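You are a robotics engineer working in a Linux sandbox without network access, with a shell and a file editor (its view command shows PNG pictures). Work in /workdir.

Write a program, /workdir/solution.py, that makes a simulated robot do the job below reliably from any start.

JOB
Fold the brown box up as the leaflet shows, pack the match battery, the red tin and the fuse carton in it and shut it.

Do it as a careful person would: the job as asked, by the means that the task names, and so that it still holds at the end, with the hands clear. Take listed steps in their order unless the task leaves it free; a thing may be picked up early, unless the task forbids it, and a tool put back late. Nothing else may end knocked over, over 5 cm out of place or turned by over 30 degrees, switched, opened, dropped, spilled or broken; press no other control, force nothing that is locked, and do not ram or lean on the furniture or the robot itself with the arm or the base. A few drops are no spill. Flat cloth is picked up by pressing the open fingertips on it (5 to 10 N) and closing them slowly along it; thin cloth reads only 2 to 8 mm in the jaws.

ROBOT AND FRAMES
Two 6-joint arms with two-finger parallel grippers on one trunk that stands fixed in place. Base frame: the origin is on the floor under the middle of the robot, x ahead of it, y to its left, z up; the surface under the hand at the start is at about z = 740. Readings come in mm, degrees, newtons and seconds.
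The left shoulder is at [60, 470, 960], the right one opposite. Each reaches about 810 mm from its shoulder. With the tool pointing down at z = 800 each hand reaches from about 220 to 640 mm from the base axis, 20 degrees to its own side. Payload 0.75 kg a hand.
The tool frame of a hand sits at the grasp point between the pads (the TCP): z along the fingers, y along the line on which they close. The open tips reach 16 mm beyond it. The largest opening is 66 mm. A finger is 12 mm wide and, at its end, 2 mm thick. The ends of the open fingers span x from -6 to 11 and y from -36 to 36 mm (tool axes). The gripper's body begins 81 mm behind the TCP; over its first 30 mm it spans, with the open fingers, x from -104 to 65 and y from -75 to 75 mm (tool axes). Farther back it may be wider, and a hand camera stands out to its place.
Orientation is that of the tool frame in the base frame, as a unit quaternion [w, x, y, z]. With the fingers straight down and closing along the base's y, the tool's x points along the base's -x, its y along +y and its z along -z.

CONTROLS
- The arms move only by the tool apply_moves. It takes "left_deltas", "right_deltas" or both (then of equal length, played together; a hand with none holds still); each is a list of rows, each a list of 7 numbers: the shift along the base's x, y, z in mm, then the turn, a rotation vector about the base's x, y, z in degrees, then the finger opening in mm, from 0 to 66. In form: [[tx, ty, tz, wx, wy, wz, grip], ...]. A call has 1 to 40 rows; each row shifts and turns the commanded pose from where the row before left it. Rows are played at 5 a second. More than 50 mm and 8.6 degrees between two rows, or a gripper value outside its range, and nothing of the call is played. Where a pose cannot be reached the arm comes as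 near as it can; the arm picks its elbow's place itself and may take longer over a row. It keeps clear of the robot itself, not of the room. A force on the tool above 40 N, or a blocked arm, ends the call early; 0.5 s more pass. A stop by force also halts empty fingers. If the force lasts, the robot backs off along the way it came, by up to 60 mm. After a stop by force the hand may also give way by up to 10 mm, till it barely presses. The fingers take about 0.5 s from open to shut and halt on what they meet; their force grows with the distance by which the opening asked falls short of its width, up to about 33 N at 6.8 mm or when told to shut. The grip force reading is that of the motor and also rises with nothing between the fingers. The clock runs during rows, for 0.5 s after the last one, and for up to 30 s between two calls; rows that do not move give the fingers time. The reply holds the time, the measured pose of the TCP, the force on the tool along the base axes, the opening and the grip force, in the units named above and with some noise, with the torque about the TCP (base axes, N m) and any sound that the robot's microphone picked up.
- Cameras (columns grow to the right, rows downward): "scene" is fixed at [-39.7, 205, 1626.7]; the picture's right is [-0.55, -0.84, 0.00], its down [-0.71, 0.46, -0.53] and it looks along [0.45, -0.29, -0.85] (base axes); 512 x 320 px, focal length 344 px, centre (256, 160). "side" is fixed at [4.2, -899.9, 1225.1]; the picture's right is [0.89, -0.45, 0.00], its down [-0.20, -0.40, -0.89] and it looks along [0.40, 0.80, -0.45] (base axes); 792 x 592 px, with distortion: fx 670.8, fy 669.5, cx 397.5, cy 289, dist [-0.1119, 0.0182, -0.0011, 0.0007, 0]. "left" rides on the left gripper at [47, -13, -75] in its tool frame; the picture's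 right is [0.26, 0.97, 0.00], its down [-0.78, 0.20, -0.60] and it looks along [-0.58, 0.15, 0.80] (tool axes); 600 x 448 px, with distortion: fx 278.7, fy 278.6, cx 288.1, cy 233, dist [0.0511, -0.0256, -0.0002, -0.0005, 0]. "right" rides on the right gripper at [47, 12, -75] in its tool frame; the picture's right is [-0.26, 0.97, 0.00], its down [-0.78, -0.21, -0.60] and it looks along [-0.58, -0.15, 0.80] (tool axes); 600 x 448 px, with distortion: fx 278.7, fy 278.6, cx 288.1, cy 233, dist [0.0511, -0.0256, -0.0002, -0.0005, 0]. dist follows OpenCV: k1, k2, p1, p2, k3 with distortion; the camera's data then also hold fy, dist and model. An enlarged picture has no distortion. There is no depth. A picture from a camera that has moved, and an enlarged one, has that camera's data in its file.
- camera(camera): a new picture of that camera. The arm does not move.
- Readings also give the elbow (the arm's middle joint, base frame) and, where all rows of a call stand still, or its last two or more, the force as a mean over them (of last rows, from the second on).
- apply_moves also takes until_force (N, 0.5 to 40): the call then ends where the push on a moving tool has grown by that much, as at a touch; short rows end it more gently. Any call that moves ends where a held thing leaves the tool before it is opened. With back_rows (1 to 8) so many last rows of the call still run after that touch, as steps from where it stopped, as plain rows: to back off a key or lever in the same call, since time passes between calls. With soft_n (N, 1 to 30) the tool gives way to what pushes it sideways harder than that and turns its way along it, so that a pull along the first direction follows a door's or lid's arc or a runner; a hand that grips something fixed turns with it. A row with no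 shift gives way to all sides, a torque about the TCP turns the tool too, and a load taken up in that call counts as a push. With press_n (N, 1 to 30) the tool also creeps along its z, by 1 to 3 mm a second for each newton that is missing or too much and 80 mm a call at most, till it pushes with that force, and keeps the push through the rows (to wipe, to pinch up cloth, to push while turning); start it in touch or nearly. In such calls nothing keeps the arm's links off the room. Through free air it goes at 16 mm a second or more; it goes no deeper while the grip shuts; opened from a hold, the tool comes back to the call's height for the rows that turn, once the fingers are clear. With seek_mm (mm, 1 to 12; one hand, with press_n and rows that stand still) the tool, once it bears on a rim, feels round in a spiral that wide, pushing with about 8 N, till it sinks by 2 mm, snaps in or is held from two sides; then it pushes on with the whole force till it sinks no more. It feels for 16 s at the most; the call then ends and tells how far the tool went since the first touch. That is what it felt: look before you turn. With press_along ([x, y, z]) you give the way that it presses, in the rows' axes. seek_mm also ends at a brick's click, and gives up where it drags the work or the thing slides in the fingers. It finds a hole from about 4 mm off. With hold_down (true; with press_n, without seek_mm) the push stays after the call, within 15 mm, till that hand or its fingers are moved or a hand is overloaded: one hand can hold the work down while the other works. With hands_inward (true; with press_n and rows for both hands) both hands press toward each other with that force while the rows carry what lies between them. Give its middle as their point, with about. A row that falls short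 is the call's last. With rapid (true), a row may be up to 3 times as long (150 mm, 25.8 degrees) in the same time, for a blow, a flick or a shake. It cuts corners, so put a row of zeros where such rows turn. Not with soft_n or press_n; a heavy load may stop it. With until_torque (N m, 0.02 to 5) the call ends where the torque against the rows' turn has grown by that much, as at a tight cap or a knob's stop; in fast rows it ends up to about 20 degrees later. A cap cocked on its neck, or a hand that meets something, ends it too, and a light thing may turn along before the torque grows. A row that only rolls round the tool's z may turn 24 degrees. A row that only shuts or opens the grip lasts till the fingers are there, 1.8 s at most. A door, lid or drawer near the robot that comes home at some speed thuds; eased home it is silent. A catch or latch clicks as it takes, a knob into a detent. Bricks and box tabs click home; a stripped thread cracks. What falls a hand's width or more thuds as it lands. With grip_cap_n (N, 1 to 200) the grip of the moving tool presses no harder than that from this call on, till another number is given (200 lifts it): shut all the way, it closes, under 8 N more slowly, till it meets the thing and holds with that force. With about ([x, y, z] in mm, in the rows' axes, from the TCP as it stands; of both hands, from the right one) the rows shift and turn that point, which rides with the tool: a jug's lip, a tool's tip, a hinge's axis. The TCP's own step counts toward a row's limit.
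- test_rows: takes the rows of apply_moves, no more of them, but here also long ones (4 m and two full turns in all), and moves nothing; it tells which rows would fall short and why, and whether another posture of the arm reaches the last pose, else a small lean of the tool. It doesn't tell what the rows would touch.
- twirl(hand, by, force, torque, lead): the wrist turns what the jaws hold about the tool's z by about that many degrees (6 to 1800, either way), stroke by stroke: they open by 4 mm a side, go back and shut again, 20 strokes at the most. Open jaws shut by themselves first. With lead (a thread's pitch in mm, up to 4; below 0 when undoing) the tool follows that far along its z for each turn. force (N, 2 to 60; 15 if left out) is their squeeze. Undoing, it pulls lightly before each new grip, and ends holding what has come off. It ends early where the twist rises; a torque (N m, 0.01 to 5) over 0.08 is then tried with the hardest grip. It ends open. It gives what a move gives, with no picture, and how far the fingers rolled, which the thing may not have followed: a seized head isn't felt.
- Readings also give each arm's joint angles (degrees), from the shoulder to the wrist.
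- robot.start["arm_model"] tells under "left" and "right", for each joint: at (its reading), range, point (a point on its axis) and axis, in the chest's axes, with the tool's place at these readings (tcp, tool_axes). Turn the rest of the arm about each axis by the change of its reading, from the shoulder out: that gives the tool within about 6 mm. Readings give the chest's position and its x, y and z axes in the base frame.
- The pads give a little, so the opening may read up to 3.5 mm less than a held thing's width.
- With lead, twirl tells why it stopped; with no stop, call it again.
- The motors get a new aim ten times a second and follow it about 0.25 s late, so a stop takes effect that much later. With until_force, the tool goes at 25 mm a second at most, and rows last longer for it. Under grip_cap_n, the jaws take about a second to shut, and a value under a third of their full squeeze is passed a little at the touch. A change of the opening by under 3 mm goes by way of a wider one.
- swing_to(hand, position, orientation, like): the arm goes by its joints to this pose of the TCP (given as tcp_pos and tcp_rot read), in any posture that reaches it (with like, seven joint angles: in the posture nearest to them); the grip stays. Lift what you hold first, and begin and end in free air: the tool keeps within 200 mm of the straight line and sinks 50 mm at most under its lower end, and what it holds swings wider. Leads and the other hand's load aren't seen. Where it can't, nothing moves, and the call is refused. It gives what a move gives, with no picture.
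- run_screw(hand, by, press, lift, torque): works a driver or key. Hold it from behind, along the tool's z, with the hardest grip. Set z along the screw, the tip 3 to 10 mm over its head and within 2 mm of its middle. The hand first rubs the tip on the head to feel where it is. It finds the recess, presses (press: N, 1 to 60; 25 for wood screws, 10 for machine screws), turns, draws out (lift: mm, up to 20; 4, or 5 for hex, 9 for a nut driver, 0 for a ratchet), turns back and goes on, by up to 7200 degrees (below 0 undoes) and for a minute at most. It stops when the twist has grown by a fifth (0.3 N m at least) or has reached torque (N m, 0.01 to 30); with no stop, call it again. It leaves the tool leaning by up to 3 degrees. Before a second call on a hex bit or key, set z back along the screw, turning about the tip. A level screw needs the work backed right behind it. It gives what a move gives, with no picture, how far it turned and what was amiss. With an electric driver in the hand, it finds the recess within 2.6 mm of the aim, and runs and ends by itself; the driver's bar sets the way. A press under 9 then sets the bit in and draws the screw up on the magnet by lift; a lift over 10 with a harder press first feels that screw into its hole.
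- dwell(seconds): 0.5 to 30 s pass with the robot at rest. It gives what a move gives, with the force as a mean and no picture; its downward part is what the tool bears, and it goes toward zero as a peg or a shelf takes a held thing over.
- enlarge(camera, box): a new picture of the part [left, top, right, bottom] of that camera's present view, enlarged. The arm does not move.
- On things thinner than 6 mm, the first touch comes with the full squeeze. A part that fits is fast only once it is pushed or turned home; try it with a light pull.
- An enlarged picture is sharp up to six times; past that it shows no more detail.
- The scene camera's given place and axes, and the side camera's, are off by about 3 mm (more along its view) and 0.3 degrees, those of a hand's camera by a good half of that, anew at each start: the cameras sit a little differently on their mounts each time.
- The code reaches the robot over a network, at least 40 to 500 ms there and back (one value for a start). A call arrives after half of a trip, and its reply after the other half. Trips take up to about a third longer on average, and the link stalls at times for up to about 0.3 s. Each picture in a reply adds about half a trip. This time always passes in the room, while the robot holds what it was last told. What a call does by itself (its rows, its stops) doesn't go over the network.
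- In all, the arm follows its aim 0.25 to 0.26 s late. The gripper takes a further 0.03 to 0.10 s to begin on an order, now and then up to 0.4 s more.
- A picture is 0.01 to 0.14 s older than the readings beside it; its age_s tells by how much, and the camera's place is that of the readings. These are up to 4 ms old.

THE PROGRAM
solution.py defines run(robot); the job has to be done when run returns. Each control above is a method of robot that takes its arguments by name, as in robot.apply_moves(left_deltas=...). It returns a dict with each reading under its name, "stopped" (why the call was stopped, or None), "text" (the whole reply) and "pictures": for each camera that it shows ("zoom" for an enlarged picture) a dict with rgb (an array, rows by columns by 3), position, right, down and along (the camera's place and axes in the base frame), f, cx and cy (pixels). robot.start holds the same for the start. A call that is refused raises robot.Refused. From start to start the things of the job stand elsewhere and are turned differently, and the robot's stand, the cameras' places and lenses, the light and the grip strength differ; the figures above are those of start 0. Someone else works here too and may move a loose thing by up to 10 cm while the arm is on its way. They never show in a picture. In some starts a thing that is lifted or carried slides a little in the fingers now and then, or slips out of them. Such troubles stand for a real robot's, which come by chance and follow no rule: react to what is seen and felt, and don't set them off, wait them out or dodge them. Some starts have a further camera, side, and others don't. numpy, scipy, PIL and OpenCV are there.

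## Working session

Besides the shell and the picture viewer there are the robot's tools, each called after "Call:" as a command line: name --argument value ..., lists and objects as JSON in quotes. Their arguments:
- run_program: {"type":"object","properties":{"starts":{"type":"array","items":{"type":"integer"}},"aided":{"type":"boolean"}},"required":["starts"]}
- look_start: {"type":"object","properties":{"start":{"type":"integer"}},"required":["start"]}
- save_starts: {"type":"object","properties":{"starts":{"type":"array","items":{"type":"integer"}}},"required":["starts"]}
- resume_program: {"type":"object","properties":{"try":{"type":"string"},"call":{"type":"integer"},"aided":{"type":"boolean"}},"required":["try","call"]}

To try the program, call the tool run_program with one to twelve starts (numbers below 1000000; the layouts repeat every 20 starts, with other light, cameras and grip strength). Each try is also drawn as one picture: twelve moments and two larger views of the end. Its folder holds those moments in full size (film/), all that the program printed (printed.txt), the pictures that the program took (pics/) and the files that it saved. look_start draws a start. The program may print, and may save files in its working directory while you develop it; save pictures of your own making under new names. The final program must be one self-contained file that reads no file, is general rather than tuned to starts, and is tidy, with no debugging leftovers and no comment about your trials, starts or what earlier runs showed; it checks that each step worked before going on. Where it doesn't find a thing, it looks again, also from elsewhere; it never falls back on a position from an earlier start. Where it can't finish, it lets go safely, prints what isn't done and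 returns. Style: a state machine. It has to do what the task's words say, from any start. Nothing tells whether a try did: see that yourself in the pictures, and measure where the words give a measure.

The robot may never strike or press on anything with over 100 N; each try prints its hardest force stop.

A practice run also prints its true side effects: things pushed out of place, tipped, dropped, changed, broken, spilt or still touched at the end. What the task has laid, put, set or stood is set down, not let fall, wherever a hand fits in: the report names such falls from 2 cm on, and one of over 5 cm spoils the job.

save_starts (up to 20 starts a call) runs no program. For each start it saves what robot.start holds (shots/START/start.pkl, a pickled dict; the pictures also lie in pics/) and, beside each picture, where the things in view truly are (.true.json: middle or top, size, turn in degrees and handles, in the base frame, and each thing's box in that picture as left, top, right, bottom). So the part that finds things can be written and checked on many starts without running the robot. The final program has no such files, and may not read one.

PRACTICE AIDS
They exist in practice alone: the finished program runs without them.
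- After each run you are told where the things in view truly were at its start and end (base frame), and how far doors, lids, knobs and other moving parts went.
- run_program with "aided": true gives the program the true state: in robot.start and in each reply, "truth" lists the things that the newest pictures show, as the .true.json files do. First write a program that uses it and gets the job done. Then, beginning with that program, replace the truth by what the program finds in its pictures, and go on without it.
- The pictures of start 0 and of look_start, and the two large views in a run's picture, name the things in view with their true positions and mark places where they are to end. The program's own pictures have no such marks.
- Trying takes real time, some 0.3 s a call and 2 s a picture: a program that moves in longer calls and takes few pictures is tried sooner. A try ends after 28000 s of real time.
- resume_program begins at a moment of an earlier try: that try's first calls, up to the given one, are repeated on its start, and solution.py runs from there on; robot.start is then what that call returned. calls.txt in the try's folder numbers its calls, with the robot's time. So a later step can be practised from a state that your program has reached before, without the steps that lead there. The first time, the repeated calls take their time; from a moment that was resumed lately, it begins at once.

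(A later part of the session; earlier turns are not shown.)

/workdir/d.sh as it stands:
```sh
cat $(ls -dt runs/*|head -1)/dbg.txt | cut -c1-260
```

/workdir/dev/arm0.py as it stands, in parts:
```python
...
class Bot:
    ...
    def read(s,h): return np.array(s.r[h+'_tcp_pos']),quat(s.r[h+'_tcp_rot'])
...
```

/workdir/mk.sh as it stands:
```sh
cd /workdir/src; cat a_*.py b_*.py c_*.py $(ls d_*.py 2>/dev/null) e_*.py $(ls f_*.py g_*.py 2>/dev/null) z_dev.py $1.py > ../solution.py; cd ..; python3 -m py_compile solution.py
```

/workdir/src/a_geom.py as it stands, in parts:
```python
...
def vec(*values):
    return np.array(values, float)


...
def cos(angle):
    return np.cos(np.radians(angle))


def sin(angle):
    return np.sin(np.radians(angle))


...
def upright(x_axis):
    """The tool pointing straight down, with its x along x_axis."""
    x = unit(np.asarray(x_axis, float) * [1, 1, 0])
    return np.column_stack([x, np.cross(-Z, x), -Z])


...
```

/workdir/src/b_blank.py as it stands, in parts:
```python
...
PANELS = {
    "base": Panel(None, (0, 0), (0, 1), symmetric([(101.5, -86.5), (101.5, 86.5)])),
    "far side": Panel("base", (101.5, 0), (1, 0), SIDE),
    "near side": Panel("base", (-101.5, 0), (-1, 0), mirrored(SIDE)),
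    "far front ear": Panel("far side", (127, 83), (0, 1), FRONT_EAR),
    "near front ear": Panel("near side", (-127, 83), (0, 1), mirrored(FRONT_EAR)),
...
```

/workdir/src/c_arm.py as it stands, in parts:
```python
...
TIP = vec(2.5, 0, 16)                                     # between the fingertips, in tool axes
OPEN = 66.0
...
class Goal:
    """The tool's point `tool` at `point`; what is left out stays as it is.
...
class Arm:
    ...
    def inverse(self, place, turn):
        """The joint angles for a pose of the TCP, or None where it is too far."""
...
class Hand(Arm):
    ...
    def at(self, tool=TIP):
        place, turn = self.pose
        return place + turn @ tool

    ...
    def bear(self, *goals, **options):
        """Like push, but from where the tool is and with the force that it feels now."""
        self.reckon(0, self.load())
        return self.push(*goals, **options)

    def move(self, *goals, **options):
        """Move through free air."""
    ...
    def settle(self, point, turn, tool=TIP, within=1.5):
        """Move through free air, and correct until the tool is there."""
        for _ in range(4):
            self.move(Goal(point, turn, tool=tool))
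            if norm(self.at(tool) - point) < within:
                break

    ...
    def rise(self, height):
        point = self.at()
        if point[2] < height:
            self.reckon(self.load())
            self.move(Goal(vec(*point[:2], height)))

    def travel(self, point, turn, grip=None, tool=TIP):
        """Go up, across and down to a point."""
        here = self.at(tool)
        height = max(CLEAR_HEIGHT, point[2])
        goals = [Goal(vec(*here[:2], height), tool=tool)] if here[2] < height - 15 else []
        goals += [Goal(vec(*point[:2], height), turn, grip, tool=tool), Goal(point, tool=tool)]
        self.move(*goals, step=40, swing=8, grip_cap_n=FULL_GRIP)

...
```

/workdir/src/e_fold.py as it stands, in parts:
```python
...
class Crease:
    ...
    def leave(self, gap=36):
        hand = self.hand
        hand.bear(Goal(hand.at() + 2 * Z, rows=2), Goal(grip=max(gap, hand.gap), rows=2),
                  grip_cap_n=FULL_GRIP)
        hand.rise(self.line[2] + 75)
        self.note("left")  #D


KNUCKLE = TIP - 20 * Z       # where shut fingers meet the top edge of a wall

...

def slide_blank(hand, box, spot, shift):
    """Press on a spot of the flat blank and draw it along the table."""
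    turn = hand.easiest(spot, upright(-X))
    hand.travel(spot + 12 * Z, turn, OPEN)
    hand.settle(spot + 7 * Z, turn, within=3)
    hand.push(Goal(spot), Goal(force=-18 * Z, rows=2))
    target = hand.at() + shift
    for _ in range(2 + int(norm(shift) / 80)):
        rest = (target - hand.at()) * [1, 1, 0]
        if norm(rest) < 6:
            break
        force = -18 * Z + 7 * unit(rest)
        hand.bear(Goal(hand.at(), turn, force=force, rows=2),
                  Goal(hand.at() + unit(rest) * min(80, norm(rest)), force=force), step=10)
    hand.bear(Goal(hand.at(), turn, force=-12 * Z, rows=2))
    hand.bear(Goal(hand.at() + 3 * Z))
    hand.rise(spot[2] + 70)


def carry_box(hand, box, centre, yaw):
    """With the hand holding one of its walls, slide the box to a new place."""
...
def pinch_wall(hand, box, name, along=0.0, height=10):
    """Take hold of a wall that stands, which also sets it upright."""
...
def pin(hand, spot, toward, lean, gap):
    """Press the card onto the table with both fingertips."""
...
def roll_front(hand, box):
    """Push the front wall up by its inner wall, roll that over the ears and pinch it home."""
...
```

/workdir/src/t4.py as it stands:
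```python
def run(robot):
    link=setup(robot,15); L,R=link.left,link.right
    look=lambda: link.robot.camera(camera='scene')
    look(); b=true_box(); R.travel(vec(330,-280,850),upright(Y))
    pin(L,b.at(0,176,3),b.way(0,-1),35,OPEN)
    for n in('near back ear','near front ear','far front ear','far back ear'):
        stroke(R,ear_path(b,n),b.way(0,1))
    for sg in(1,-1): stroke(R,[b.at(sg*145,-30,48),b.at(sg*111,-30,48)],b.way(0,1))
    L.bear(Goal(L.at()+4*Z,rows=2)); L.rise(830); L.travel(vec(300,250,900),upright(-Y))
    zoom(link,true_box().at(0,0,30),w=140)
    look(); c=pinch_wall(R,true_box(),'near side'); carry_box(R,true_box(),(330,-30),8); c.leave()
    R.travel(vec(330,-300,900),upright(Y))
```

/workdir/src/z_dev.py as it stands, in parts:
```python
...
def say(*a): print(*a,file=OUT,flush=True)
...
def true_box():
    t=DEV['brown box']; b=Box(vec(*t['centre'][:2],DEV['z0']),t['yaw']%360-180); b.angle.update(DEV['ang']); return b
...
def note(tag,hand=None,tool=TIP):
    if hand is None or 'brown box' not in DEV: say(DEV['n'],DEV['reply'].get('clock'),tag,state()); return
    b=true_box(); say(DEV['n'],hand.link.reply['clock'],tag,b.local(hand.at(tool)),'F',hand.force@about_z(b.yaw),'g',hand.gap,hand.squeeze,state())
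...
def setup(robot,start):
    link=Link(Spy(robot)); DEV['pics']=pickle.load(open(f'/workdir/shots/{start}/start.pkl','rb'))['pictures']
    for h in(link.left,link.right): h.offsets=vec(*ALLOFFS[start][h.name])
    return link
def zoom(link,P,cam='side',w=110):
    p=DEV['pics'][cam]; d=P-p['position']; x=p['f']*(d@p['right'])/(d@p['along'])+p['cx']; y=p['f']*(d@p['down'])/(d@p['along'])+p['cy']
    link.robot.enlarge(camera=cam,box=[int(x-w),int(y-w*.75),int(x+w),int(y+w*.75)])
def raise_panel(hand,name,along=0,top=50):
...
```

```bash
cd /workdir; cat src/t1.py src/t3.py; cat sheet.py; python3 - <<'E'
import re
s=open('src/e_fold.py').read()
a=s.index('KNUCKLE = TIP'); b=s.index('def slide_blank')
new='''def twist_ear(hand, box, name, most=156):
    """Pinch an ear from above and swing it in about its crease, well past the square."""
    across, along = np.sign(PANELS[name].pivot)
    radius, height = 45, 29
    hinge = box.at(102.5 * across, 83 * along, height)

    def swung(angle, flip, lift=0, **more):
        way = box.way(-across * sin(angle), along * cos(angle))
        return Goal(hinge + radius * way + lift * Z, upright(flip * way), **more)

    def winding(flip):
        rolls = [hand.inverse(goal.point - goal.turn @ TIP, goal.turn)[5]
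                 for goal in (swung(angle, flip) for angle in np.linspace(-6, most, 10))]
        return abs(np.unwrap(rolls, period=360)).max()

    flip = min((1, -1), key=winding)
    say(name, flip, winding(1), winding(-1))  #D
    first = swung(-6, flip)
    hand.travel(first.point + 32 * Z, first.turn, 44)
    hand.settle(first.point + 28 * Z, first.turn, within=3)
    hand.move(first, swung(-2, flip, grip=20), Goal(grip=0, rows=2), step=14)
    note("held", hand)  #D
    for part in ((15, 30, 45), (60, 75, 90), (105, 120, 135), (145, most)):
        hand.move(*[swung(angle, flip, 2) for angle in part], swing=7.5)
        note("twisted", hand)  #D
    zoom(hand.link, hinge)  #D
    hand.move(*[swung(angle, flip, 1) for angle in (135, 120, 105, 92)], Goal(grip=22, rows=2),
              swung(92, flip, 45), swing=7.5)
    note("let go", hand)  #D


'''
open('src/e_fold.py','w').write(s[:a]+new+s[b:])
open('src/t4.py','w').write('''def run(robot):
    link=setup(robot,15); L,R=link.left,link.right
    look=lambda: link.robot.camera(camera='scene')
    look(); b=true_box(); R.travel(vec(330,-280,850),upright(Y))
    pin(L,b.at(0,184,3),b.way(0,-1),42,OPEN)
    for n in('near back ear','far back ear','far front ear','near front ear'):
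        twist_ear(R,b,n)
    L.bear(Goal(L.at()+4*Z,rows=2)); L.rise(830); L.travel(vec(300,250,900),upright(-Y))
    R.travel(vec(330,-300,900),upright(Y))
    zoom(link,true_box().at(0,0,30),w=140); note('end')
''')
E
sh mk.sh t4
```

```text
def run(robot):
    link=setup(robot,15); L,R=link.left,link.right
    L.travel(vec(300,400,950),upright(-X))
    box=true_box(); slide_blank(R,box,box.at(0,-40,3),vec(340,-110,0)-box.centre*[1,1,0]); note('slid',R)
    c=raise_panel(R,'far side',-40); c.overbend(47,5); carry_box(R,true_box(),(405,-140),0); note('carried',R); c.leave()
    c=raise_panel(R,'near side'); c.overbend(47,5); carry_box(R,true_box(),(360,-140),0); note('carried',R); c.leave()
    zoom(link,true_box().at(0,0,30),w=140)
def run(robot):
    link=setup(robot,15); L,R=link.left,link.right
    look=lambda: link.robot.camera(camera='scene')
    look(); c=Crease(R,true_box(),'near side'); R.grip=0; c.squash(165); c.leave()
    look(); c=pinch_wall(R,true_box(),'far side',-20); c.squash(160); c.leave()
    look(); c=pinch_wall(R,true_box(),'near side'); carry_box(R,true_box(),(400,-155),0); c.leave()
    zoom(link,true_box().at(0,0,30),w=140)
import sys,glob,cv2,numpy as np,os
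cv2.imwrite("my/a.png",np.zeros((8,8,3),"u1"))
run=sorted(glob.glob('runs/*'),key=os.path.getmtime)[-1] if sys.argv[1]=='last' else 'runs/'+sys.argv[1]
pats=sys.argv[2].split(','); cols=int(sys.argv[3]) if len(sys.argv)>3 else 3; w=int(sys.argv[4]) if len(sys.argv)>4 else 500
f=sorted(set(x for p in pats for x in glob.glob(f'{run}/pics/*{p}*.png')))
if len(sys.argv)>5: f=eval('f['+sys.argv[5]+']')
ims=[]
for x in f:
    i=cv2.resize(cv2.imread(x),(w,int(w*.745)),interpolation=cv2.INTER_AREA); cv2.putText(i,os.path.basename(x)[:-4],(4,14),0,.5,(255,0,0),1); ims.append(i)
while len(ims)%cols: ims.append(0*ims[0])
cv2.imwrite('my/a.png',np.vstack([np.hstack(ims[i:i+cols]) for i in range(0,len(ims),cols)]))
```

Call:
resume_program --try "044_start15" --call 100 --aided true

```text
start 15: the program crashed; ended at 216 s after 24 calls; force stops 0; side effects: spares box inner is still touched; picture: runs/048_start15/film.png
truly, at the start (base frame, mm): brown box middle [316.0, -6.0, 741.0], turned 174.0 degrees; match battery middle [346.0, 224.0, 749.0], turned -81.0 degrees; brown box inside top [316.0, -8.0, 743.0], turned 174.0 degrees; red tin middle [516.0, 372.0, 751.0], turned 127.0 degrees; fuse carton middle [517.0, 255.0, 750.0], turned 170.0 degrees; brown box right side middle [189.0, 7.0, 741.0], turned to 0.0 degrees (shut 90.0, open 0.0); brown box front wall middle [327.0, 106.0, 741.0], turned to -0.0 degrees (shut 90.0, open 0.0); brown box back wall middle [304.0, -118.0, 741.0], turned to -0.0 degrees (shut 90.0, open 0.0); brown box wall top middle [330.0, 134.0, 741.0], turned to -0.0 degrees (shut 90.0, open 0.0); brown box right front ear middle [201.0, 119.0, 741.0], turned to -0.0 degrees (shut 90.0, open 0.0); brown box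 right back ear middle [178.0, -104.0, 741.0], turned to 0.0 degrees (shut 90.0, open 0.0); brown box left side middle [442.0, -19.0, 741.0], turned to 0.0 degrees (shut 90.0, open 0.0); brown box inner wall middle [333.0, 163.0, 741.0], turned to -0.0 degrees (shut 90.0, open 0.0); brown box left front ear middle [453.0, 93.0, 741.0], turned to -0.0 degrees (shut 90.0, open 0.0); brown box left back ear middle [431.0, -130.0, 741.0], turned to 0.0 degrees (shut 90.0, open 0.0); brown box lid middle [294.0, -224.0, 741.0], turned to 0.0 degrees (shut 90.0, open 0.0)
truly, at the end (base frame, mm): brown box middle [399.0, -154.0, 742.0], turned -179.0 degrees; match battery middle [346.0, 224.0, 749.0], turned -81.0 degrees; brown box inside top [399.0, -156.0, 743.0], turned -179.0 degrees; red tin middle [516.0, 372.0, 751.0], turned 127.0 degrees; fuse carton middle [517.0, 255.0, 750.0], turned 170.0 degrees; brown box inner wall middle [396.0, 15.0, 741.0], turned to 0.1 degrees (shut 90.0, open 0.0); brown box left back ear middle [477.0, -240.0, 770.0], turned to 81.7 degrees (shut 90.0, open 0.0); brown box wall top middle [397.0, -13.0, 741.0], turned to -0.1 degrees (shut 90.0, open 0.0); brown box front wall middle [397.0, -42.0, 742.0], turned to -0.0 degrees (shut 90.0, open 0.0); brown box back wall middle [401.0, -267.0, 742.0], turned to 0.1 degrees (shut 90.0, open 0.0); brown box left side middle [503.0, -153.0, 767.0], turned to 84.3 degrees (shut 90.0, open 0.0); brown box left front ear middle [503.0, -40.0, 767.0], turned to -3.4 degrees (shut 90.0, open 0.0); brown box right front ear middle [290.0, -44.0, 767.0], turned to -8.5 degrees (shut 90.0, open 0.0); brown box right back ear middle [326.0, -244.0, 769.0], turned to 80.5 degrees (shut 90.0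, open 0.0); brown box lid middle [403.0, -374.0, 742.0], turned to -0.1 degrees (shut 90.0, open 0.0); brown box left lid wing middle [520.0, -375.0, 742.0], turned to 0.7 degrees (shut 90.0, open 0.0)
truly, parts that move: brown box right side turns from 90 (shut) to 0 (open) degrees: 0 at the start, 0 to 90.6 on the way, 85.9 at the end; brown box front wall turns from 90 (shut) to 0 (open) degrees: -0 at the start, -1.9 to 0.3 on the way, -0 at the end; brown box back wall turns from 90 (shut) to 0 (open) degrees: -0 at the start, -1.1 to 0.1 on the way, 0.1 at the end; brown box wall top turns from 90 (shut) to 0 (open) degrees: -0 at the start, -0.1 to 0.9 on the way, -0.1 at the end; brown box right front ear turns from 90 (shut) to 0 (open) degrees: -0 at the start, -8.6 to -0 on the way, -8.5 at the end; brown box right back ear turns from 90 (shut) to 0 (open) degrees: 0 at the start, -8.6 to 156.2 on the way, 80.5 at the end; brown box left side turns from 90 (shut) to 0 (open) degrees: 0 at the start, 0 to 91.5 on the way, 84.3 at the end; brown box inner wall turns from 90 (shut) to 0 (open) degrees: -0 at the start, -0.1 to 1.4 on the way, 0.1 at the end
Traceback (most recent call last):
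  File "solution.py", line 832, in run
    twist_ear(R,b,n)
    ~~~~~~~~~^^^^^^^
  File "solution.py", line 664, in twist_ear
    flip = min((1, -1), key=winding)
  File "solution.py", line 660, in winding
    rolls = [hand.inverse(goal.point - goal.turn @ TIP, goal.turn)[5]
             ~~~~~~~~~~~~~~~~~~~~~~~~~~~~~~~~~~~~~~~~~~~~~~~~~~~~~^^^
TypeError: 'NoneType' object is not subscriptable
```

```bash
cd /workdir; sh d.sh; python3 sheet.py last zoom 3 500 -6:
```

```text
5 180.6 pinned [ -0.6 185.8   9.4] F [ 0.4 -2.4 17. ] g 66.0 0.2 ns:86 nfe:-8 nbe:-9 fs:84 ffe:-4 fbe:-4 | 397 -155 0
near back ear -1 198.80827878445163 134.98288706746118
8 184.9 held [-104.3 -129.1   27.9] F [-1.3 -2.1  2.7] g 1.8 32.7 ns:89 nfe:-8 nbe:-3 fs:84 ffe:-4 fbe:-4 | 397 -154 0
9 187.4 twisted [ -70.3 -116.2   30.1] F [-3.6 -3.3  1.1] g 1.8 32.6 ns:91 nfe:-8 nbe:43 front:-2 top:1 fs:84 inner:1 ffe:-4 fbe:-4 | 397 -154 0
10 189.4 twisted [-56.4 -82.9  30.7] F [-4.3 -4.6  0.6] g 1.9 33.2 ns:90 nfe:-8 nbe:90 front:-1 back:-1 fs:84 inner:1 ffe:-4 fbe:-4 | 397 -154 0
11 191.4 twisted [-70.3 -50.8  31.4] F [-3.7 -3.4 -0.5] g 1.9 32.7 ns:89 nfe:-8 nbe:134 front:-2 back:-1 fs:84 inner:1 ffe:-4 fbe:-4 | 397 -154 0
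12 192.9 twisted [-84.6 -41.   30.6] F [ 4.7  5.3 -5.3] g 1.8 32.8 ns:90 nfe:-8 nbe:156 front:-2 fs:84 inner:1 ffe:-4 fbe:-4 | 397 -154 0
14 196.5 let go [-59.  -82.5  72.6] F [-0.3 -0.7 -4.8] g 21.7 0.1 ns:86 nfe:-8 nbe:80 fs:84 ffe:-4 fbe:-4 | 396 -154 0
far back ear 1 98.77386700143569 279.3368235774956
18 204.2 held [ 104.2 -127.    34.2] F [ 6.3  2.  -0.3] g 1.8 33.0 ns:86 nfe:-8 nbe:80 fs:89 ffe:-3 fbe:-2 | 396 -154 0
19 206.3 twisted [  69.7 -114.1   34.7] F [ 7.4  4.3 -1.1] g 1.8 33.0 ns:86 nfe:-8 nbe:80 fs:90 ffe:-3 fbe:45 | 396 -154 0
20 208.5 twisted [ 55.9 -81.7  34.3] F [-9.2 -3.8  7.8] g 1.8 33.2 ns:86 nfe:-8 nbe:80 fs:90 ffe:-3 fbe:90 | 397 -154 0
21 210.5 twisted [ 68.  -49.   33.4] F [-7.2 -2.9 10.3] g 1.8 32.9 ns:86 nfe:-8 nbe:80 fs:92 ffe:-3 fbe:135 | 397 -154 0
22 212.0 twisted [ 83.6 -38.9  33.7] F [-12.2  -3.2  15.2] g 1.8 32.5 ns:86 nfe:-8 nbe:80 fs:92 ffe:-3 fbe:158 | 397 -154 0
24 215.8 let go [ 58.2 -95.5  62.8] F [ 0.2 -0.4 -4.4] g 21.8 0.1 ns:86 nfe:-8 nbe:80 fs:84 ffe:-3 fbe:82 | 399 -154 1
```

```bash
cd /workdir; sed -i 's/radius, height = 45, 29/radius, height = 48, 30/; s/most=156/most=164/; s/(145, most)/(150, most)/' src/e_fold.py
cat > src/t4.py <<'E'
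def run(robot):
    link=setup(robot,15); L,R=link.left,link.right
    look=lambda: link.robot.camera(camera='scene')
    look(); c=pinch_wall(R,true_box(),'near side'); carry_box(R,true_box(),(375,-225),0); c.leave()
    look(); b=true_box(); R.travel(vec(330,-350,850),upright(Y))
    pin(L,b.at(0,184,3),b.way(0,-1),42,OPEN)
    for n in('near back ear','far back ear','far front ear','near front ear'):
        twist_ear(R,b,n)
    L.bear(Goal(L.at()+4*Z,rows=2)); L.rise(830); L.travel(vec(300,250,900),upright(-Y))
    look(); c=pinch_wall(R,true_box(),'near side'); carry_box(R,true_box(),(340,-30),8); c.leave()
    R.travel(vec(330,-300,900),upright(Y))
    zoom(link,true_box().at(0,0,30),w=140); note('end')
E
sh mk.sh t4
```

```text
(no output)
```

Call:
resume_program --try "044_start15" --call 100 --aided true

```text
start 15: the program ran to its end; ended at 289 s after 62 calls; force stops 0; side effects: none; picture: runs/049_start15/film.png
truly, at the start (base frame, mm): brown box middle [316.0, -6.0, 741.0], turned 174.0 degrees; match battery middle [346.0, 224.0, 749.0], turned -81.0 degrees; brown box inside top [316.0, -8.0, 743.0], turned 174.0 degrees; red tin middle [516.0, 372.0, 751.0], turned 127.0 degrees; fuse carton middle [517.0, 255.0, 750.0], turned 170.0 degrees; brown box right side middle [189.0, 7.0, 741.0], turned to 0.0 degrees (shut 90.0, open 0.0); brown box front wall middle [327.0, 106.0, 741.0], turned to -0.0 degrees (shut 90.0, open 0.0); brown box back wall middle [304.0, -118.0, 741.0], turned to -0.0 degrees (shut 90.0, open 0.0); brown box wall top middle [330.0, 134.0, 741.0], turned to -0.0 degrees (shut 90.0, open 0.0); brown box right front ear middle [201.0, 119.0, 741.0], turned to -0.0 degrees (shut 90.0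, open 0.0); brown box right back ear middle [178.0, -104.0, 741.0], turned to 0.0 degrees (shut 90.0, open 0.0); brown box left side middle [442.0, -19.0, 741.0], turned to 0.0 degrees (shut 90.0, open 0.0); brown box inner wall middle [333.0, 163.0, 741.0], turned to -0.0 degrees (shut 90.0, open 0.0); brown box left front ear middle [453.0, 93.0, 741.0], turned to -0.0 degrees (shut 90.0, open 0.0); brown box left back ear middle [431.0, -130.0, 741.0], turned to 0.0 degrees (shut 90.0, open 0.0); brown box lid middle [294.0, -224.0, 741.0], turned to 0.0 degrees (shut 90.0, open 0.0)
truly, at the end (base frame, mm): brown box middle [345.0, -37.0, 741.0], turned -174.0 degrees; match battery middle [346.0, 224.0, 749.0], turned -81.0 degrees; brown box inside top [345.0, -38.0, 743.0], turned -174.0 degrees; red tin middle [516.0, 372.0, 751.0], turned 127.0 degrees; fuse carton middle [517.0, 255.0, 750.0], turned 170.0 degrees; brown box lid middle [369.0, -255.0, 741.0], turned to 0.0 degrees (shut 90.0, open 0.0); brown box lid flap middle [381.0, -356.0, 742.0], turned to 0.0 degrees (shut 90.0, open 0.0); brown box right lid wing middle [254.0, -271.0, 742.0], turned to 0.1 degrees (shut 90.0, open 0.0); brown box inner wall middle [326.0, 132.0, 742.0], turned to 0.3 degrees (shut 90.0, open 0.0); brown box right back ear middle [280.0, -131.0, 769.0], turned to 83.9 degrees (shut 90.0, open 0.0); brown box wall top middle [329.0, 104.0, 742.0], turned to 0.5 degrees (shut 90.0, open 0.0); brown box back wall middle [357.0, -148.0, 741.0], turned to -0.0 degrees (shut 90.0, open 0.0); brown box left lid wing middle [486.0, -245.0, 742.0], turned to 0.6 degrees (shut 90.0, open 0.0); brown box front wall middle [332.0, 75.0, 742.0], turned to 0.0 degrees (shut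 90.0, open 0.0); brown box left back ear middle [431.0, -115.0, 771.0], turned to 82.5 degrees (shut 90.0, open 0.0); brown box right front ear middle [261.0, 41.0, 769.0], turned to 83.7 degrees (shut 90.0, open 0.0)
truly, parts that move: brown box right side turns from 90 (shut) to 0 (open) degrees: 0 at the start, 0 to 90.6 on the way, 86.2 at the end; brown box front wall turns from 90 (shut) to 0 (open) degrees: -0 at the start, -4 to 0.6 on the way, 0 at the end; brown box back wall turns from 90 (shut) to 0 (open) degrees: -0 at the start, -1.5 to 0.4 on the way, -0 at the end; brown box wall top turns from 90 (shut) to 0 (open) degrees: -0 at the start, -0.1 to 1.4 on the way, 0.5 at the end; brown box right front ear turns from 90 (shut) to 0 (open) degrees: -0 at the start, -8.6 to 159.3 on the way, 83.7 at the end; brown box right back ear turns from 90 (shut) to 0 (open) degrees: 0 at the start, -8.6 to 160.4 on the way, 83.9 at the end; brown box left side turns from 90 (shut) to 0 (open) degrees: 0 at the start, 0 to 91.6 on the way, 82.4 at the end; brown box inner wall turns from 90 (shut) to 0 (open) degrees: -0 at the start, -0.1 to 2.5 on the way, 0.3 at the end
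```

```bash
cd /workdir; sh d.sh; python3 sheet.py last zoom 3 500 -6:
```

```text
4 173.8 pinched in [-1.9  0.   9.5] out [1.9 9.5] phi 0 F [4. 5. 1.] g 1.8 32.9 near side 89.6  398 -155 0
7 178.3 left in [-21.1   0.1  76.1] out [16.8 76.1] phi 0 F [-1.  2. -5.] g 35.9 0.1 near side 85.7  375 -222 0
13 190.6 pinned [  0.2 182.6   8.9] F [ 3.2 -3.6 19. ] g 66.0 0.1 ns:86 nfe:-8 nbe:-9 fs:84 ffe:-4 fbe:-4 | 375 -222 0
near back ear -1 211.1525162882082 124.98138290074276
16 194.9 held [-104.5 -131.8   27.8] F [-1.1 -0.4  0.7] g 1.8 33.4 ns:89 nfe:-8 nbe:-3 fs:84 ffe:-4 fbe:-4 | 375 -222 0
17 197.2 twisted [ -68.2 -118.6   29.8] F [-3.1 -1.9  1.3] g 1.8 32.8 ns:90 nfe:-8 nbe:42 front:-2 top:1 fs:84 inner:1 ffe:-4 fbe:-4 | 375 -222 0
18 199.6 twisted [-53.3 -83.1  32. ] F [-1.1  0.2 -0.4] g 1.8 33.0 ns:90 nfe:-8 nbe:89 front:-2 back:-1 top:1 fs:84 inner:2 ffe:-4 fbe:-4 | 375 -222 0
19 201.8 twisted [-68.6 -46.7  32.4] F [-0.1  0.9  0.1] g 1.8 33.0 ns:89 nfe:-8 nbe:135 front:-2 back:-1 top:1 fs:84 inner:2 ffe:-3 fbe:-4 | 374 -222 0 tilt 1
20 203.3 twisted [-87.1 -35.7  32. ] F [ 7.   7.2 -5.9] g 2.1 32.9 ns:88 nfe:-8 nbe:160 front:-4 top:1 fs:84 inner:2 ffe:-3 fbe:-4 | 374 -222 0
22 207.1 let go [-54.7 -86.6  74.5] F [-0.6  0.6 -4.5] g 21.7 0.1 ns:86 nfe:-8 nbe:84 front:-1 fs:84 ffe:-3 fbe:-4 | 374 -222 0
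far back ear 1 101.26901503078494 281.884356419001
25 213.8 held [ 105.4 -131.4   33.3] F [4.3 0.8 1.2] g 1.8 33.0 ns:86 nfe:-8 nbe:84 front:-2 fs:88 ffe:-3 fbe:-3 | 374 -222 0
26 216.2 twisted [  67.9 -117.5   34.4] F [3.  1.4 0.5] g 1.7 33.0 ns:86 nfe:-8 nbe:84 fs:89 ffe:-3 fbe:44 | 374 -222 0
27 218.5 twisted [ 50.7 -81.2  33.9] F [-6.  -0.6  4.4] g 1.6 33.1 ns:86 nfe:-8 nbe:84 fs:90 ffe:-3 fbe:90 | 376 -222 1
28 220.6 twisted [ 65.6 -44.7  32.9] F [-8.  -0.9  4.1] g 1.7 32.6 ns:86 nfe:-8 nbe:84 fs:92 ffe:-3 fbe:137 | 379 -222 1
29 222.1 twisted [ 85.9 -33.1  33.3] F [-7.7  0.1  5.3] g 1.6 33.2 ns:86 nfe:-8 nbe:84 fs:91 ffe:-3 fbe:163 | 378 -222 1
31 225.9 let go [ 53.3 -95.4  73. ] F [ 0.8 -0.6 -5.1] g 21.9 0.1 ns:86 nfe:-8 nbe:84 front:-1 fs:84 ffe:-3 fbe:82 | 378 -222 1
far front ear 1 137.70259696751268 219.01273794679392
35 233.6 held [104.6 130.4  35.5] F [4.4 3.1 0. ] g 2.0 33.0 ns:86 nfe:-8 nbe:84 fs:88 ffe:-3 fbe:82 | 378 -222 1
36 235.9 twisted [ 70.1 117.3  35.8] F [10.8  9.1 -1.2] g 1.9 33.6 ns:86 nfe:-8 nbe:84 fs:89 ffe:44 fbe:82 | 378 -222 1
37 237.9 twisted [55.6 84.2 35.6] F [11.8 10.2  0.1] g 1.9 32.5 ns:86 nfe:-8 nbe:84 fs:90 ffe:90 fbe:82 | 377 -222 1
38 239.9 twisted [68.5 53.3 34.6] F [ 7.   6.  -0.6] g 1.9 33.4 ns:86 nfe:-8 nbe:84 fs:91 ffe:135 fbe:82 | 373 -223 0
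39 241.6 twisted [86.1 42.  34.9] F [-6.5 -1.6  5.3] g 2.0 33.5 ns:86 nfe:-8 nbe:84 fs:91 ffe:162 fbe:82 | 373 -223 0
41 245.6 let go [59.2 75.2 66.8] F [-0.4  0.1 -4.3] g 21.7 0.1 ns:86 nfe:-8 nbe:84 fs:82 ffe:85 fbe:82 | 373 -223 0
near front ear -1 305.9248529363763 125.28400002840172
44 252.3 held [-102.1  129.7   29.7] F [-3.4 -4.9  3.7] g 1.8 33.2 ns:91 nbe:84 fs:82 ffe:84 fbe:82 | 373 -223 0
45 254.3 twisted [-71.  117.5  29.7] F [-2.1  1.4 -2.5] g 1.7 32.6 ns:90 nfe:44 nbe:84 back:-1 fs:82 ffe:84 fbe:82 | 373 -223 0 tilt 1
46 256.6 twisted [-57.2  85.3  29.4] F [ 1.5  7.9 -3.7] g 1.7 33.0 ns:90 nfe:89 nbe:84 back:-1 fs:82 ffe:84 fbe:82 | 373 -223 0 tilt 1
47 258.8 twisted [-69.8  52.6  32.6] F [-0.4  7.7 -6. ] g 1.7 33.5 ns:90 nfe:134 nbe:84 front:-1 back:-2 fs:82 inner:1 ffe:84 fbe:82 | 374 -222 0 tilt 1
48 260.5 twisted [-87.6  41.9  34. ] F [ 2.4  9.4 -6.8] g 2.4 32.9 ns:87 nfe:159 nbe:84 front:-4 top:1 fs:82 inner:2 ffe:84 fbe:82 | 381 -223 2
50 264.5 let go [-53.9  75.8  73.5] F [-0.4 -0.4 -5.4] g 22.0 0.0 ns:84 nfe:84 nbe:84 front:-2 fs:82 ffe:84 fbe:82 | 381 -223 2
57 276.5 pinched in [-1.3  2.   9.3] out [2.4 9.3] phi 0 F [2. 3. 2.] g 1.7 32.9 near side 89.6  383 -223 2
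60 282.4 left in [-16.2   6.1  68.3] out [21.5 69.2] phi 1 F [ 0. -0. -4.] g 35.8 0.0 near side 86.2  345 -37 6
62 None end ns:86 nfe:84 nbe:84 fs:82 ffe:84 fbe:82 | 345 -37 6
```

View /workdir/my/a.png

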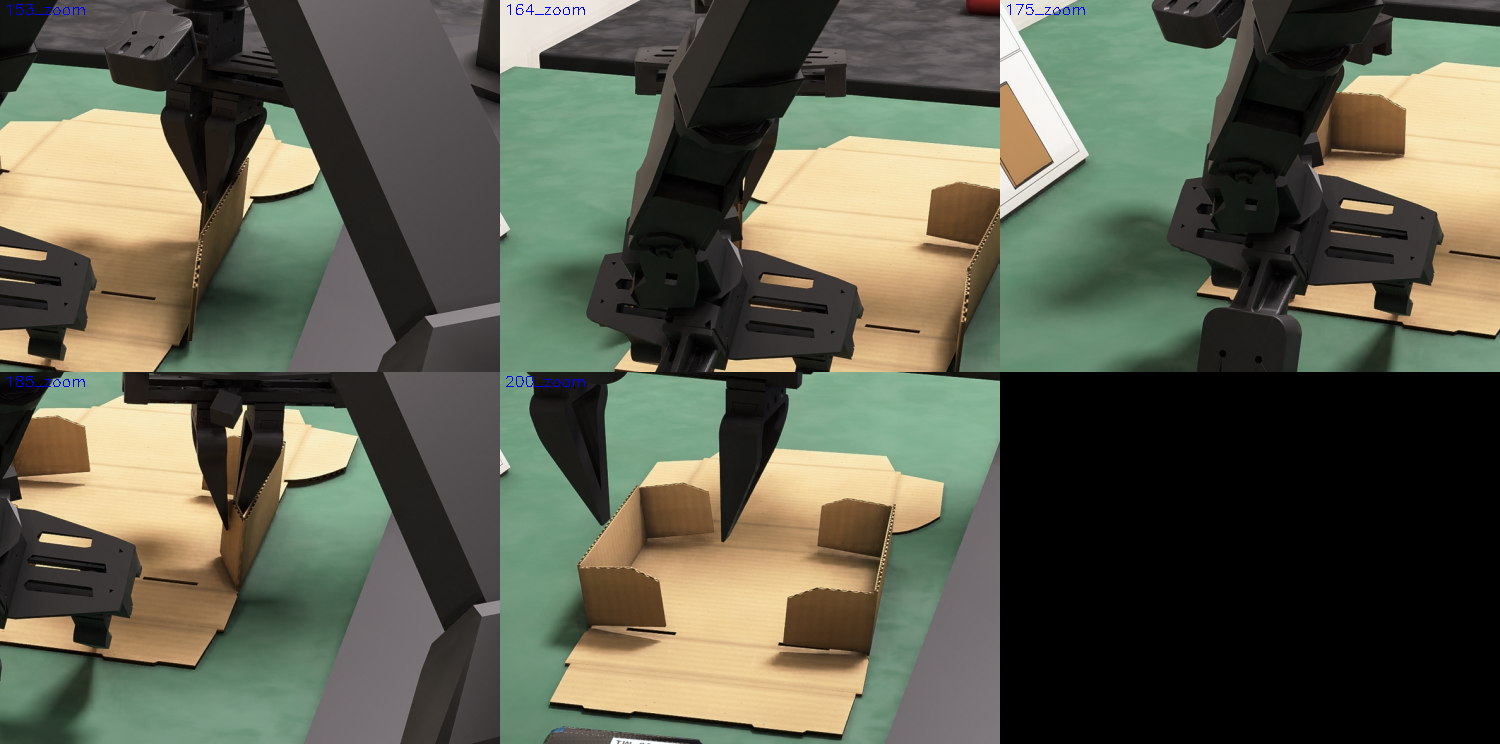

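```bash
cd /workdir; for r in 038 043; do echo == $r; sed -n '/^def run(robot)/,$p' runs/${r}_start15/solution.py; done; tail -3 runs/049_start15/calls.txt | cut -c1-200; cut -c1-200 runs/043_start15/dbg.txt
```

```text
== 038
def run(robot):
    link=setup(robot,15); L,R=link.left,link.right
    look=lambda: link.robot.camera(camera='scene')
    look(); c=Crease(R,true_box(),'near side'); R.grip=0; carry_box(R,true_box(),(340,-35),8); c.leave()
    R.travel(vec(330,-300,900),upright(Y))
    look(); link.robot.camera(camera='side'); c=raise_panel(L,'inner',0,45); c.leave()
    zoom(link,true_box().at(0,70,40))
    look(); pin(R,true_box(),-35,30,18)
    roll_front(L,true_box())
    L.bear(Goal(L.at()+2*Z,grip=36,rows=2)); L.rise(850); R.rise(850); look(); note('end')
    zoom(link,true_box().at(0,70,40))
== 043
def run(robot):
    link=setup(robot,15); L,R=link.left,link.right
    look=lambda: link.robot.camera(camera='scene')
    look(); c=Crease(R,true_box(),'near side'); R.grip=0; c.squash(162); c.leave()
    look(); c=pinch_wall(R,true_box(),'far side',-20); c.squash(154); c.leave()
    look(); c=pinch_wall(R,true_box(),'near side'); carry_box(R,true_box(),(400,-155),0); c.leave()
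    zoom(link,true_box().at(0,0,30),w=140)
160 282.4 s apply_moves
161 289.0 s apply_moves
162 289.1 s enlarge
4 116.5 wide in [-39.2   4.1   0.4] out [28.8  1.7] phi 1 F [-1. -1. 13.] g 66.0 0.0 near side 74.5  385 -135 -2
5 119.7 130 in [-37.7   2.1  -0.2] out [-14.6  20.8] phi 42 F [ 8.  6. 22.] g 29.3 0.1 near side 129.0  378 -135 -1
6 121.2 squashed 138 in [-36.7   2.1   0. ] out [-17.5  18. ] phi 43 F [ 6.  4. 20.] g 24.3 0.1 near side 135.7  378 -135 -1
   >> stopped in row 2 (right hand): the held thing left the tool; the commanded pose is now the measured one
7 122.5 squashed 146 in [-36.1   2.8   0.2] out [-15.6  19.2] phi 43 F [3. 3. 4.] g 25.9 0.3 near side 133.0  379 -134 -1
8 123.6 squashed 154 in [-35.1   2.5   1.1] out [-17.5  15.8] phi 40 F [ 2. -2. 19.] g 21.0 9.0 near side 139.3  381 -134 -1
9 124.8 squashed 162 in [-34.9   2.4   4. ] out [-18.5  14.8] phi 34 F [ 2. -1. 22.] g 17.6 9.7 near side 142.5  382 -134 -1
11 128.1 back in [-39.4   4.4   0.5] out [14.4  2.5] phi 2 F [-3. -8.  5.] g 51.8 0.0 near side 81.7  384 -134 -2
13 130.8 left in [-38.9   3.4  74.6] out [15.2 76.3] phi 2 F [ 1.  0. -4.] g 52.1 0.1 near side 81.7  384 -134 -2
17 136.1 pinched in [ -3.6 -20.3   9.7] out [0.2 9.7] phi -0 F [7. 6. 0.] g 1.8 33.0 far side 89.5  384 -134 -2
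20 140.4 wide in [-45.4 -21.7  -0.6] out [22.   3.8] phi 4 F [ 8.  7. 10.] g 65.6 0.1 far side 76.0  387 -132 -2
21 143.7 130 in [-39.7 -20.2  -0.4] out [-15.5  21.5] phi 42 F [3. 2. 8.] g 30.6 0.0 far side 125.4  386 -133 -3
22 145.2 squashed 138 in [-38.8 -21.4  -0.3] out [-18.5  18.5] phi 43 F [3. 3. 7.] g 25.7 0.8 far side 131.5  385 -133 -3
23 146.8 squashed 146 in [-36.4 -22.8  -0.2] out [-17.7  16.5] phi 42 F [3. 1. 7.] g 23.1 1.5 far side 133.4  381 -134 -2
24 148.3 squashed 154 in [-34.4 -23.    1.9] out [-19.   14.5] phi 39 F [ 1. -2. 12.] g 17.9 5.2 far side 137.8  380 -134 -2
26 151.5 back in [-35.7 -22.6  -0.3] out [18.5  2. ] phi 2 F [-7. -6.  3.] g 52.3 0.6 far side 79.4  378 -132 -2
28 154.1 left in [-39.5 -24.2  65. ] out [14.5 65.2] phi 0 F [ 0.  0. -4.] g 52.0 0.1 far side 79.4  376 -133 -2
33 160.4 pinched in [-1.6  1.2 13.2] out [ 2.2 13.2] phi 0 F [0. 3. 1.] g 1.8 32.7 near side 89.4  377 -134 -3
36 164.5 left in [-22.2  -3.2  78.9] out [15.4 78.7] phi -0 F [-0.  1. -5.] g 35.6 0.1 near side 81.8  401 -154 1
```

```bash
cd /workdir; cat > src/t5.py <<'E'
def run(robot):
    link=setup(robot,15); L,R=link.left,link.right
    look=lambda: link.robot.camera(camera='scene')
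    look(); link.robot.camera(camera='side'); c=raise_panel(L,'inner',0,45); c.leave()
    zoom(link,true_box().at(0,70,40))
    look(); b=true_box(); pin(R,b.at(0,-35,3),b.way(0,1),30,18)
    look(); roll_front(L,true_box())
    L.bear(Goal(L.at()+2*Z,grip=36,rows=2)); L.rise(850); R.rise(850); look(); note('end')
    zoom(link,true_box().at(0,70,40))
E
sh mk.sh t5
```

```text
(no output)
```

Call:
resume_program --try "049_start15" --call 162 --aided true

```text
start 15: the program ran to its end; ended at 381 s after 70 calls; force stops 0; side effects: none; picture: runs/050_start15/film.png
truly, at the start (base frame, mm): brown box middle [316.0, -6.0, 741.0], turned 174.0 degrees; match battery middle [346.0, 224.0, 749.0], turned -81.0 degrees; brown box inside top [316.0, -8.0, 743.0], turned 174.0 degrees; red tin middle [516.0, 372.0, 751.0], turned 127.0 degrees; fuse carton middle [517.0, 255.0, 750.0], turned 170.0 degrees; brown box right side middle [189.0, 7.0, 741.0], turned to 0.0 degrees (shut 90.0, open 0.0); brown box front wall middle [327.0, 106.0, 741.0], turned to -0.0 degrees (shut 90.0, open 0.0); brown box back wall middle [304.0, -118.0, 741.0], turned to -0.0 degrees (shut 90.0, open 0.0); brown box wall top middle [330.0, 134.0, 741.0], turned to -0.0 degrees (shut 90.0, open 0.0); brown box right front ear middle [201.0, 119.0, 741.0], turned to -0.0 degrees (shut 90.0, open 0.0); brown box right back ear middle [178.0, -104.0, 741.0], turned to 0.0 degrees (shut 90.0, open 0.0); brown box left side middle [442.0, -19.0, 741.0], turned to 0.0 degrees (shut 90.0, open 0.0); brown box inner wall middle [333.0, 163.0, 741.0], turned to -0.0 degrees (shut 90.0, open 0.0); brown box left front ear middle [453.0, 93.0, 741.0], turned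 to -0.0 degrees (shut 90.0, open 0.0); brown box left back ear middle [431.0, -130.0, 741.0], turned to 0.0 degrees (shut 90.0, open 0.0); brown box lid middle [294.0, -224.0, 741.0], turned to 0.0 degrees (shut 90.0, open 0.0)
truly, at the end (base frame, mm): brown box middle [347.0, -55.0, 741.0], turned -174.0 degrees; match battery middle [346.0, 224.0, 749.0], turned -81.0 degrees; brown box inside top [347.0, -57.0, 743.0], turned -174.0 degrees; red tin middle [516.0, 372.0, 751.0], turned 127.0 degrees; fuse carton middle [517.0, 255.0, 750.0], turned 170.0 degrees; brown box inner wall middle [336.0, 54.0, 805.0], turned to 76.9 degrees (shut 90.0, open 0.0); brown box wall top middle [335.0, 67.0, 782.0], turned to 1.4 degrees (shut 90.0, open 0.0); brown box front wall middle [337.0, 48.0, 761.0], turned to 48.2 degrees (shut 90.0, open 0.0); brown box left front ear middle [413.0, 38.0, 770.0], turned to 84.4 degrees (shut 90.0, open 0.0); brown box right back ear middle [282.0, -149.0, 769.0], turned to 83.1 degrees (shut 90.0, open 0.0); brown box left back ear middle [432.0, -134.0, 770.0], turned to 82.3 degrees (shut 90.0, open 0.0); brown box right front ear middle [265.0, 23.0, 769.0], turned to 83.8 degrees (shut 90.0, open 0.0); brown box back wall middle [359.0, -167.0, 742.0], turned to 0.0 degrees (shut 90.0, open 0.0); brown box right side middle [245.0, -66.0, 767.0], turned to 86.2 degrees (shut 90.0, open 0.0); brown box left side middle [451.0, -45.0, 767.0], turned to 84.5 degrees (shut 90.0, open 0.0); brown box lid middle [370.0, -274.0, 742.0], turned to -0.1 degrees (shut 90.0, open 0.0)
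truly, parts that move: brown box right side turns from 90 (shut) to 0 (open) degrees: 0 at the start, 0 to 92 on the way, 86.2 at the end; brown box front wall turns from 90 (shut) to 0 (open) degrees: -0 at the start, -4 to 90.7 on the way, 48.2 at the end; brown box back wall turns from 90 (shut) to 0 (open) degrees: -0 at the start, -1.5 to 0.4 on the way, 0 at the end; brown box wall top turns from 90 (shut) to 0 (open) degrees: -0 at the start, -2.6 to 11 on the way, 1.4 at the end; brown box right front ear turns from 90 (shut) to 0 (open) degrees: -0 at the start, -8.6 to 159.3 on the way, 83.8 at the end; brown box right back ear turns from 90 (shut) to 0 (open) degrees: 0 at the start, -8.6 to 160.4 on the way, 83.1 at the end; brown box left side turns from 90 (shut) to 0 (open) degrees: 0 at the start, 0 to 92 on the way, 84.5 at the end; brown box inner wall turns from 90 (shut) to 0 (open) degrees: -0 at the start, -0.1 to 135.1 on the way, 76.9 at the end
```

```bash
cd /workdir; sh d.sh; python3 sheet.py last zoom 4 400 -12:
```

```text
8 297.4 table in [-11.2  -1.2   5.6] out [56.6 -0.4] phi -5 F [ 3.  2. 20.] g 66.1 0.1 inner 0.3  345 -37 6
10 299.9 landed in [-11.3  -1.1   2.4] out [56.7  2.3] phi -0 F [ 1. -0. 14.] g 66.0 0.1 inner 0.3  345 -37 6
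11 301.6 bite in [-2.3 -0.9  2.5] out [49.8  0.4] phi -2 F [-2. -2. 16.] g 50.1 10.1 inner 0.1  345 -37 6
12 302.5 roll in [-2.2 -1.   2.5] out [49.8 -0.3] phi -3 F [-1. -2. 25.] g 50.1 10.4 inner 0.2  345 -37 6
13 303.3 roll in [-1.6 -1.   2.3] out [49.7  1. ] phi -1 F [ 7.  2. 22.] g 49.3 13.5 inner 1.8  345 -37 6
14 305.2 roll in [-1.6 -0.8  2.3] out [49.   7.4] phi 6 F [ 6.  0. 23.] g 48.8 13.1 inner 8.3  345 -37 6
15 308.6 roll in [ 0.3 -0.9  2.4] out [45.  20.7] phi 22 F [11.  1. 28.] g 46.3 19.1 inner 21.4  345 -37 6
16 310.8 roll in [ 0.7 -0.1  2.3] out [34.8 36.3] phi 45 F [ 7.  0. 24.] g 46.1 18.2 inner 44.2  345 -37 6
17 312.4 spread in [ 0.8 -0.9  2. ] out [40.6 42.9] phi 46 F [-11.  -5.  17.] g 55.1 0.1 inner 16.9  344 -36 6
18 315.2 roll in [ 0.1 -1.7  2.4] out [58.2  1.8] phi -1 F [-2. -1. 14.] g 56.1 0.1 inner 16.9  344 -36 6
19 316.2 spread in [-0.4 -1.4  2.4] out [47.  2.] phi -0 F [10.  6. 19.] g 45.4 18.6 inner 16.8  344 -32 6
20 319.9 roll in [ 0.3 -0.7  2.5] out [31.2 37.1] phi 48 F [ 5. -1. 19.] g 44.4 15.6 inner 60.1  344 -33 6
21 320.9 spread in [ 0.4 -0.2  2. ] out [37.4 45.5] phi 50 F [-11.  -3.  14.] g 55.1 0.1 inner 27.0  344 -32 6
22 323.7 roll in [-0.8 -1.3  2.6] out [57.5  1.7] phi -1 F [ 0. -1. 13.] g 56.3 0.2 inner 25.5  344 -32 6
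23 325.8 spread in [ 8.  -3.8  8.1] out [40.6  7.1] phi -2 F [ 9.  3. 17.] g 30.6 22.8 inner 32.3  349 -53 5
24 326.8 pinch in [ 8.2 -3.9  7.9] out [40.2  7. ] phi -2 F [ 9.  3. 18.] g 30.0 22.4 inner 32.3  349 -53 5
   >> left hand out of reach, approached as far as the arm can: row 15 (row 15: joint 2 at its end (1 is at the shoulder); short by 2.0 mm and 3.0 degrees)
25 330.4 roll in [ 2.5 -2.5 11.1] out [26.  32.7] phi 42 F [ 3. -2. 18.] g 29.9 16.4 inner 74.8  348 -52 5
26 331.7 spread in [ 0.5 -1.   2.6] out [41.7 42.5] phi 44 F [-15.  -4.  10.] g 55.4 0.0 inner 35.4  346 -48 5
27 334.3 roll in [-0.6 -1.7  2.5] out [57.3  1.5] phi -1 F [-1. -2. 10.] g 55.9 0.1 inner 33.1  346 -47 5
28 336.3 spread in [-1.6 -1.9  3.1] out [2.5 3. ] phi -2 F [ 9.  5. 11.] g 2.1 29.6 inner 78.9  348 -43 5
29 337.4 pinch in [-1.9 -1.   3.1] out [2.2 3. ] phi -2 F [7. 3. 9.] g 2.1 29.3 inner 79.3  349 -43 5
31 340.2 left in [-2.9  0.8 69. ] out [35.2 69. ] phi 0 F [-1.  0. -4.] g 36.1 0.0 inner 41.1  349 -53 6
36 344.9 pinned [ -3.4 -37.2   5.3] F [-1.9  1.7 16.3] g 17.9 0.2 inner:41 nbe:83 top:1 fbe:82 nfe:83 ffe:84 fs:82 ns:86 | 349 -53 6
39 348.1 behind [  0.3 197.1  26.6] F [-2.7  4.2  3. ] g 0.1 25.5 inner:41 nbe:83 top:1 fbe:82 nfe:83 ffe:84 fs:82 ns:86 | 349 -53 6
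40 354.4 roll [ 1.  72.  68.1] F [-4.1  6.7  3.7] g 48.5 0.1 inner:88 nbe:83 top:10 front:68 fbe:82 nfe:86 ffe:85 fs:82 ns:84 | 349 -53 6
41 355.6 roll [ 1.2 71.8 61.7] F [ 3.1 -2.8 16.9] g 49.2 2.6 inner:98 nbe:83 top:10 front:67 fbe:82 nfe:86 ffe:86 fs:82 ns:84 | 349 -53 6
42 356.9 roll [ 1.2 73.  54.4] F [-1.3  6.8 17.9] g 48.6 1.7 inner:109 nbe:83 top:11 front:66 fbe:82 nfe:89 ffe:89 fs:90 ns:90 | 349 -53 6
43 358.1 roll [ 1.2 68.6 52.7] F [-0.6  0.5 20.5] g 49.3 2.5 inner:109 nbe:83 top:11 front:71 fbe:82 nfe:95 ffe:95 fs:91 ns:91 | 349 -53 6
45 359.5 roll [ 1.4 68.  52.4] F [-2.8  8.4 23.7] g 49.3 2.3 inner:111 nbe:83 top:10 front:72 fbe:82 nfe:96 ffe:96 fs:91 ns:91 | 349 -53 6
46 360.9 roll [ 1.4 67.5 52.1] F [-4.   6.1 23.5] g 49.2 2.5 inner:112 nbe:83 top:9 front:72 fbe:82 nfe:96 ffe:96 fs:91 ns:91 | 349 -53 6
47 362.2 roll [ 1.1 67.  51.6] F [-1.2  4.8 22.4] g 49.6 3.8 inner:112 nbe:83 top:8 front:73 fbe:82 nfe:96 ffe:96 fs:92 ns:92 | 349 -53 6
49 363.6 roll [ 1.1 66.8 51.3] F [-0.   0.8 23.4] g 49.3 3.5 inner:112 nbe:83 top:8 front:73 fbe:82 nfe:96 ffe:96 fs:92 ns:92 | 349 -53 6
50 364.8 roll [ 1.4 66.5 51.1] F [-0.8 -0.8 20.7] g 49.3 4.0 inner:112 nbe:83 top:8 front:74 fbe:82 nfe:96 ffe:95 fs:92 ns:92 | 349 -53 6
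51 366.1 roll [ 1.5 66.2 51. ] F [ 1.2 -1.3 20.6] g 49.0 2.8 inner:113 nbe:83 top:8 front:74 fbe:82 nfe:95 ffe:94 fs:92 ns:92 | 349 -53 6
53 367.5 roll [ 1.2 66.3 50.7] F [-4.5  8.8 18.3] g 39.4 0.4 inner:113 nbe:83 top:8 front:74 fbe:82 nfe:94 ffe:94 fs:92 ns:92 | 349 -53 6
55 368.9 roll [ 0.8 65.6 49.7] F [-2.9  6.8 16.1] g 33.9 13.2 inner:119 nbe:83 top:3 front:76 fbe:82 nfe:95 ffe:95 fs:92 ns:92 | 349 -53 6
57 370.4 roll [ 0.7 64.2 48. ] F [-3.5  7.3 14.1] g 32.4 27.8 inner:125 nbe:83 top:-3 front:80 fbe:82 nfe:96 ffe:96 fs:92 ns:92 | 349 -53 6
59 371.8 roll [ 0.7 63.5 47.1] F [-0.2  2.5 11.2] g 32.0 27.1 inner:126 nbe:83 top:-3 front:82 fbe:82 nfe:96 ffe:96 fs:92 ns:92 | 349 -53 6
61 373.2 roll [ 0.5 62.9 45.9] F [-0.9  1.5 11. ] g 32.0 27.6 inner:126 nbe:83 top:-2 front:83 fbe:82 nfe:96 ffe:96 fs:92 ns:92 | 349 -53 6
63 374.6 roll [ 0.4 63.8 45.9] F [ 1.8 -1.7 16.4] g 29.8 33.4 inner:127 nbe:83 top:-2 front:84 fbe:82 nfe:96 ffe:96 fs:92 ns:92 | 349 -53 6
65 376.6 roll [ 0.3 70.3 46.2] F [1.3 0.2 9.7] g 17.7 33.2 inner:135 nbe:83 front:91 fbe:82 nfe:96 ffe:96 fs:92 ns:92 | 349 -53 6
69 None end inner:77 nbe:83 top:1 front:48 fbe:82 nfe:84 ffe:84 fs:84 ns:86 | 347 -55 6
```

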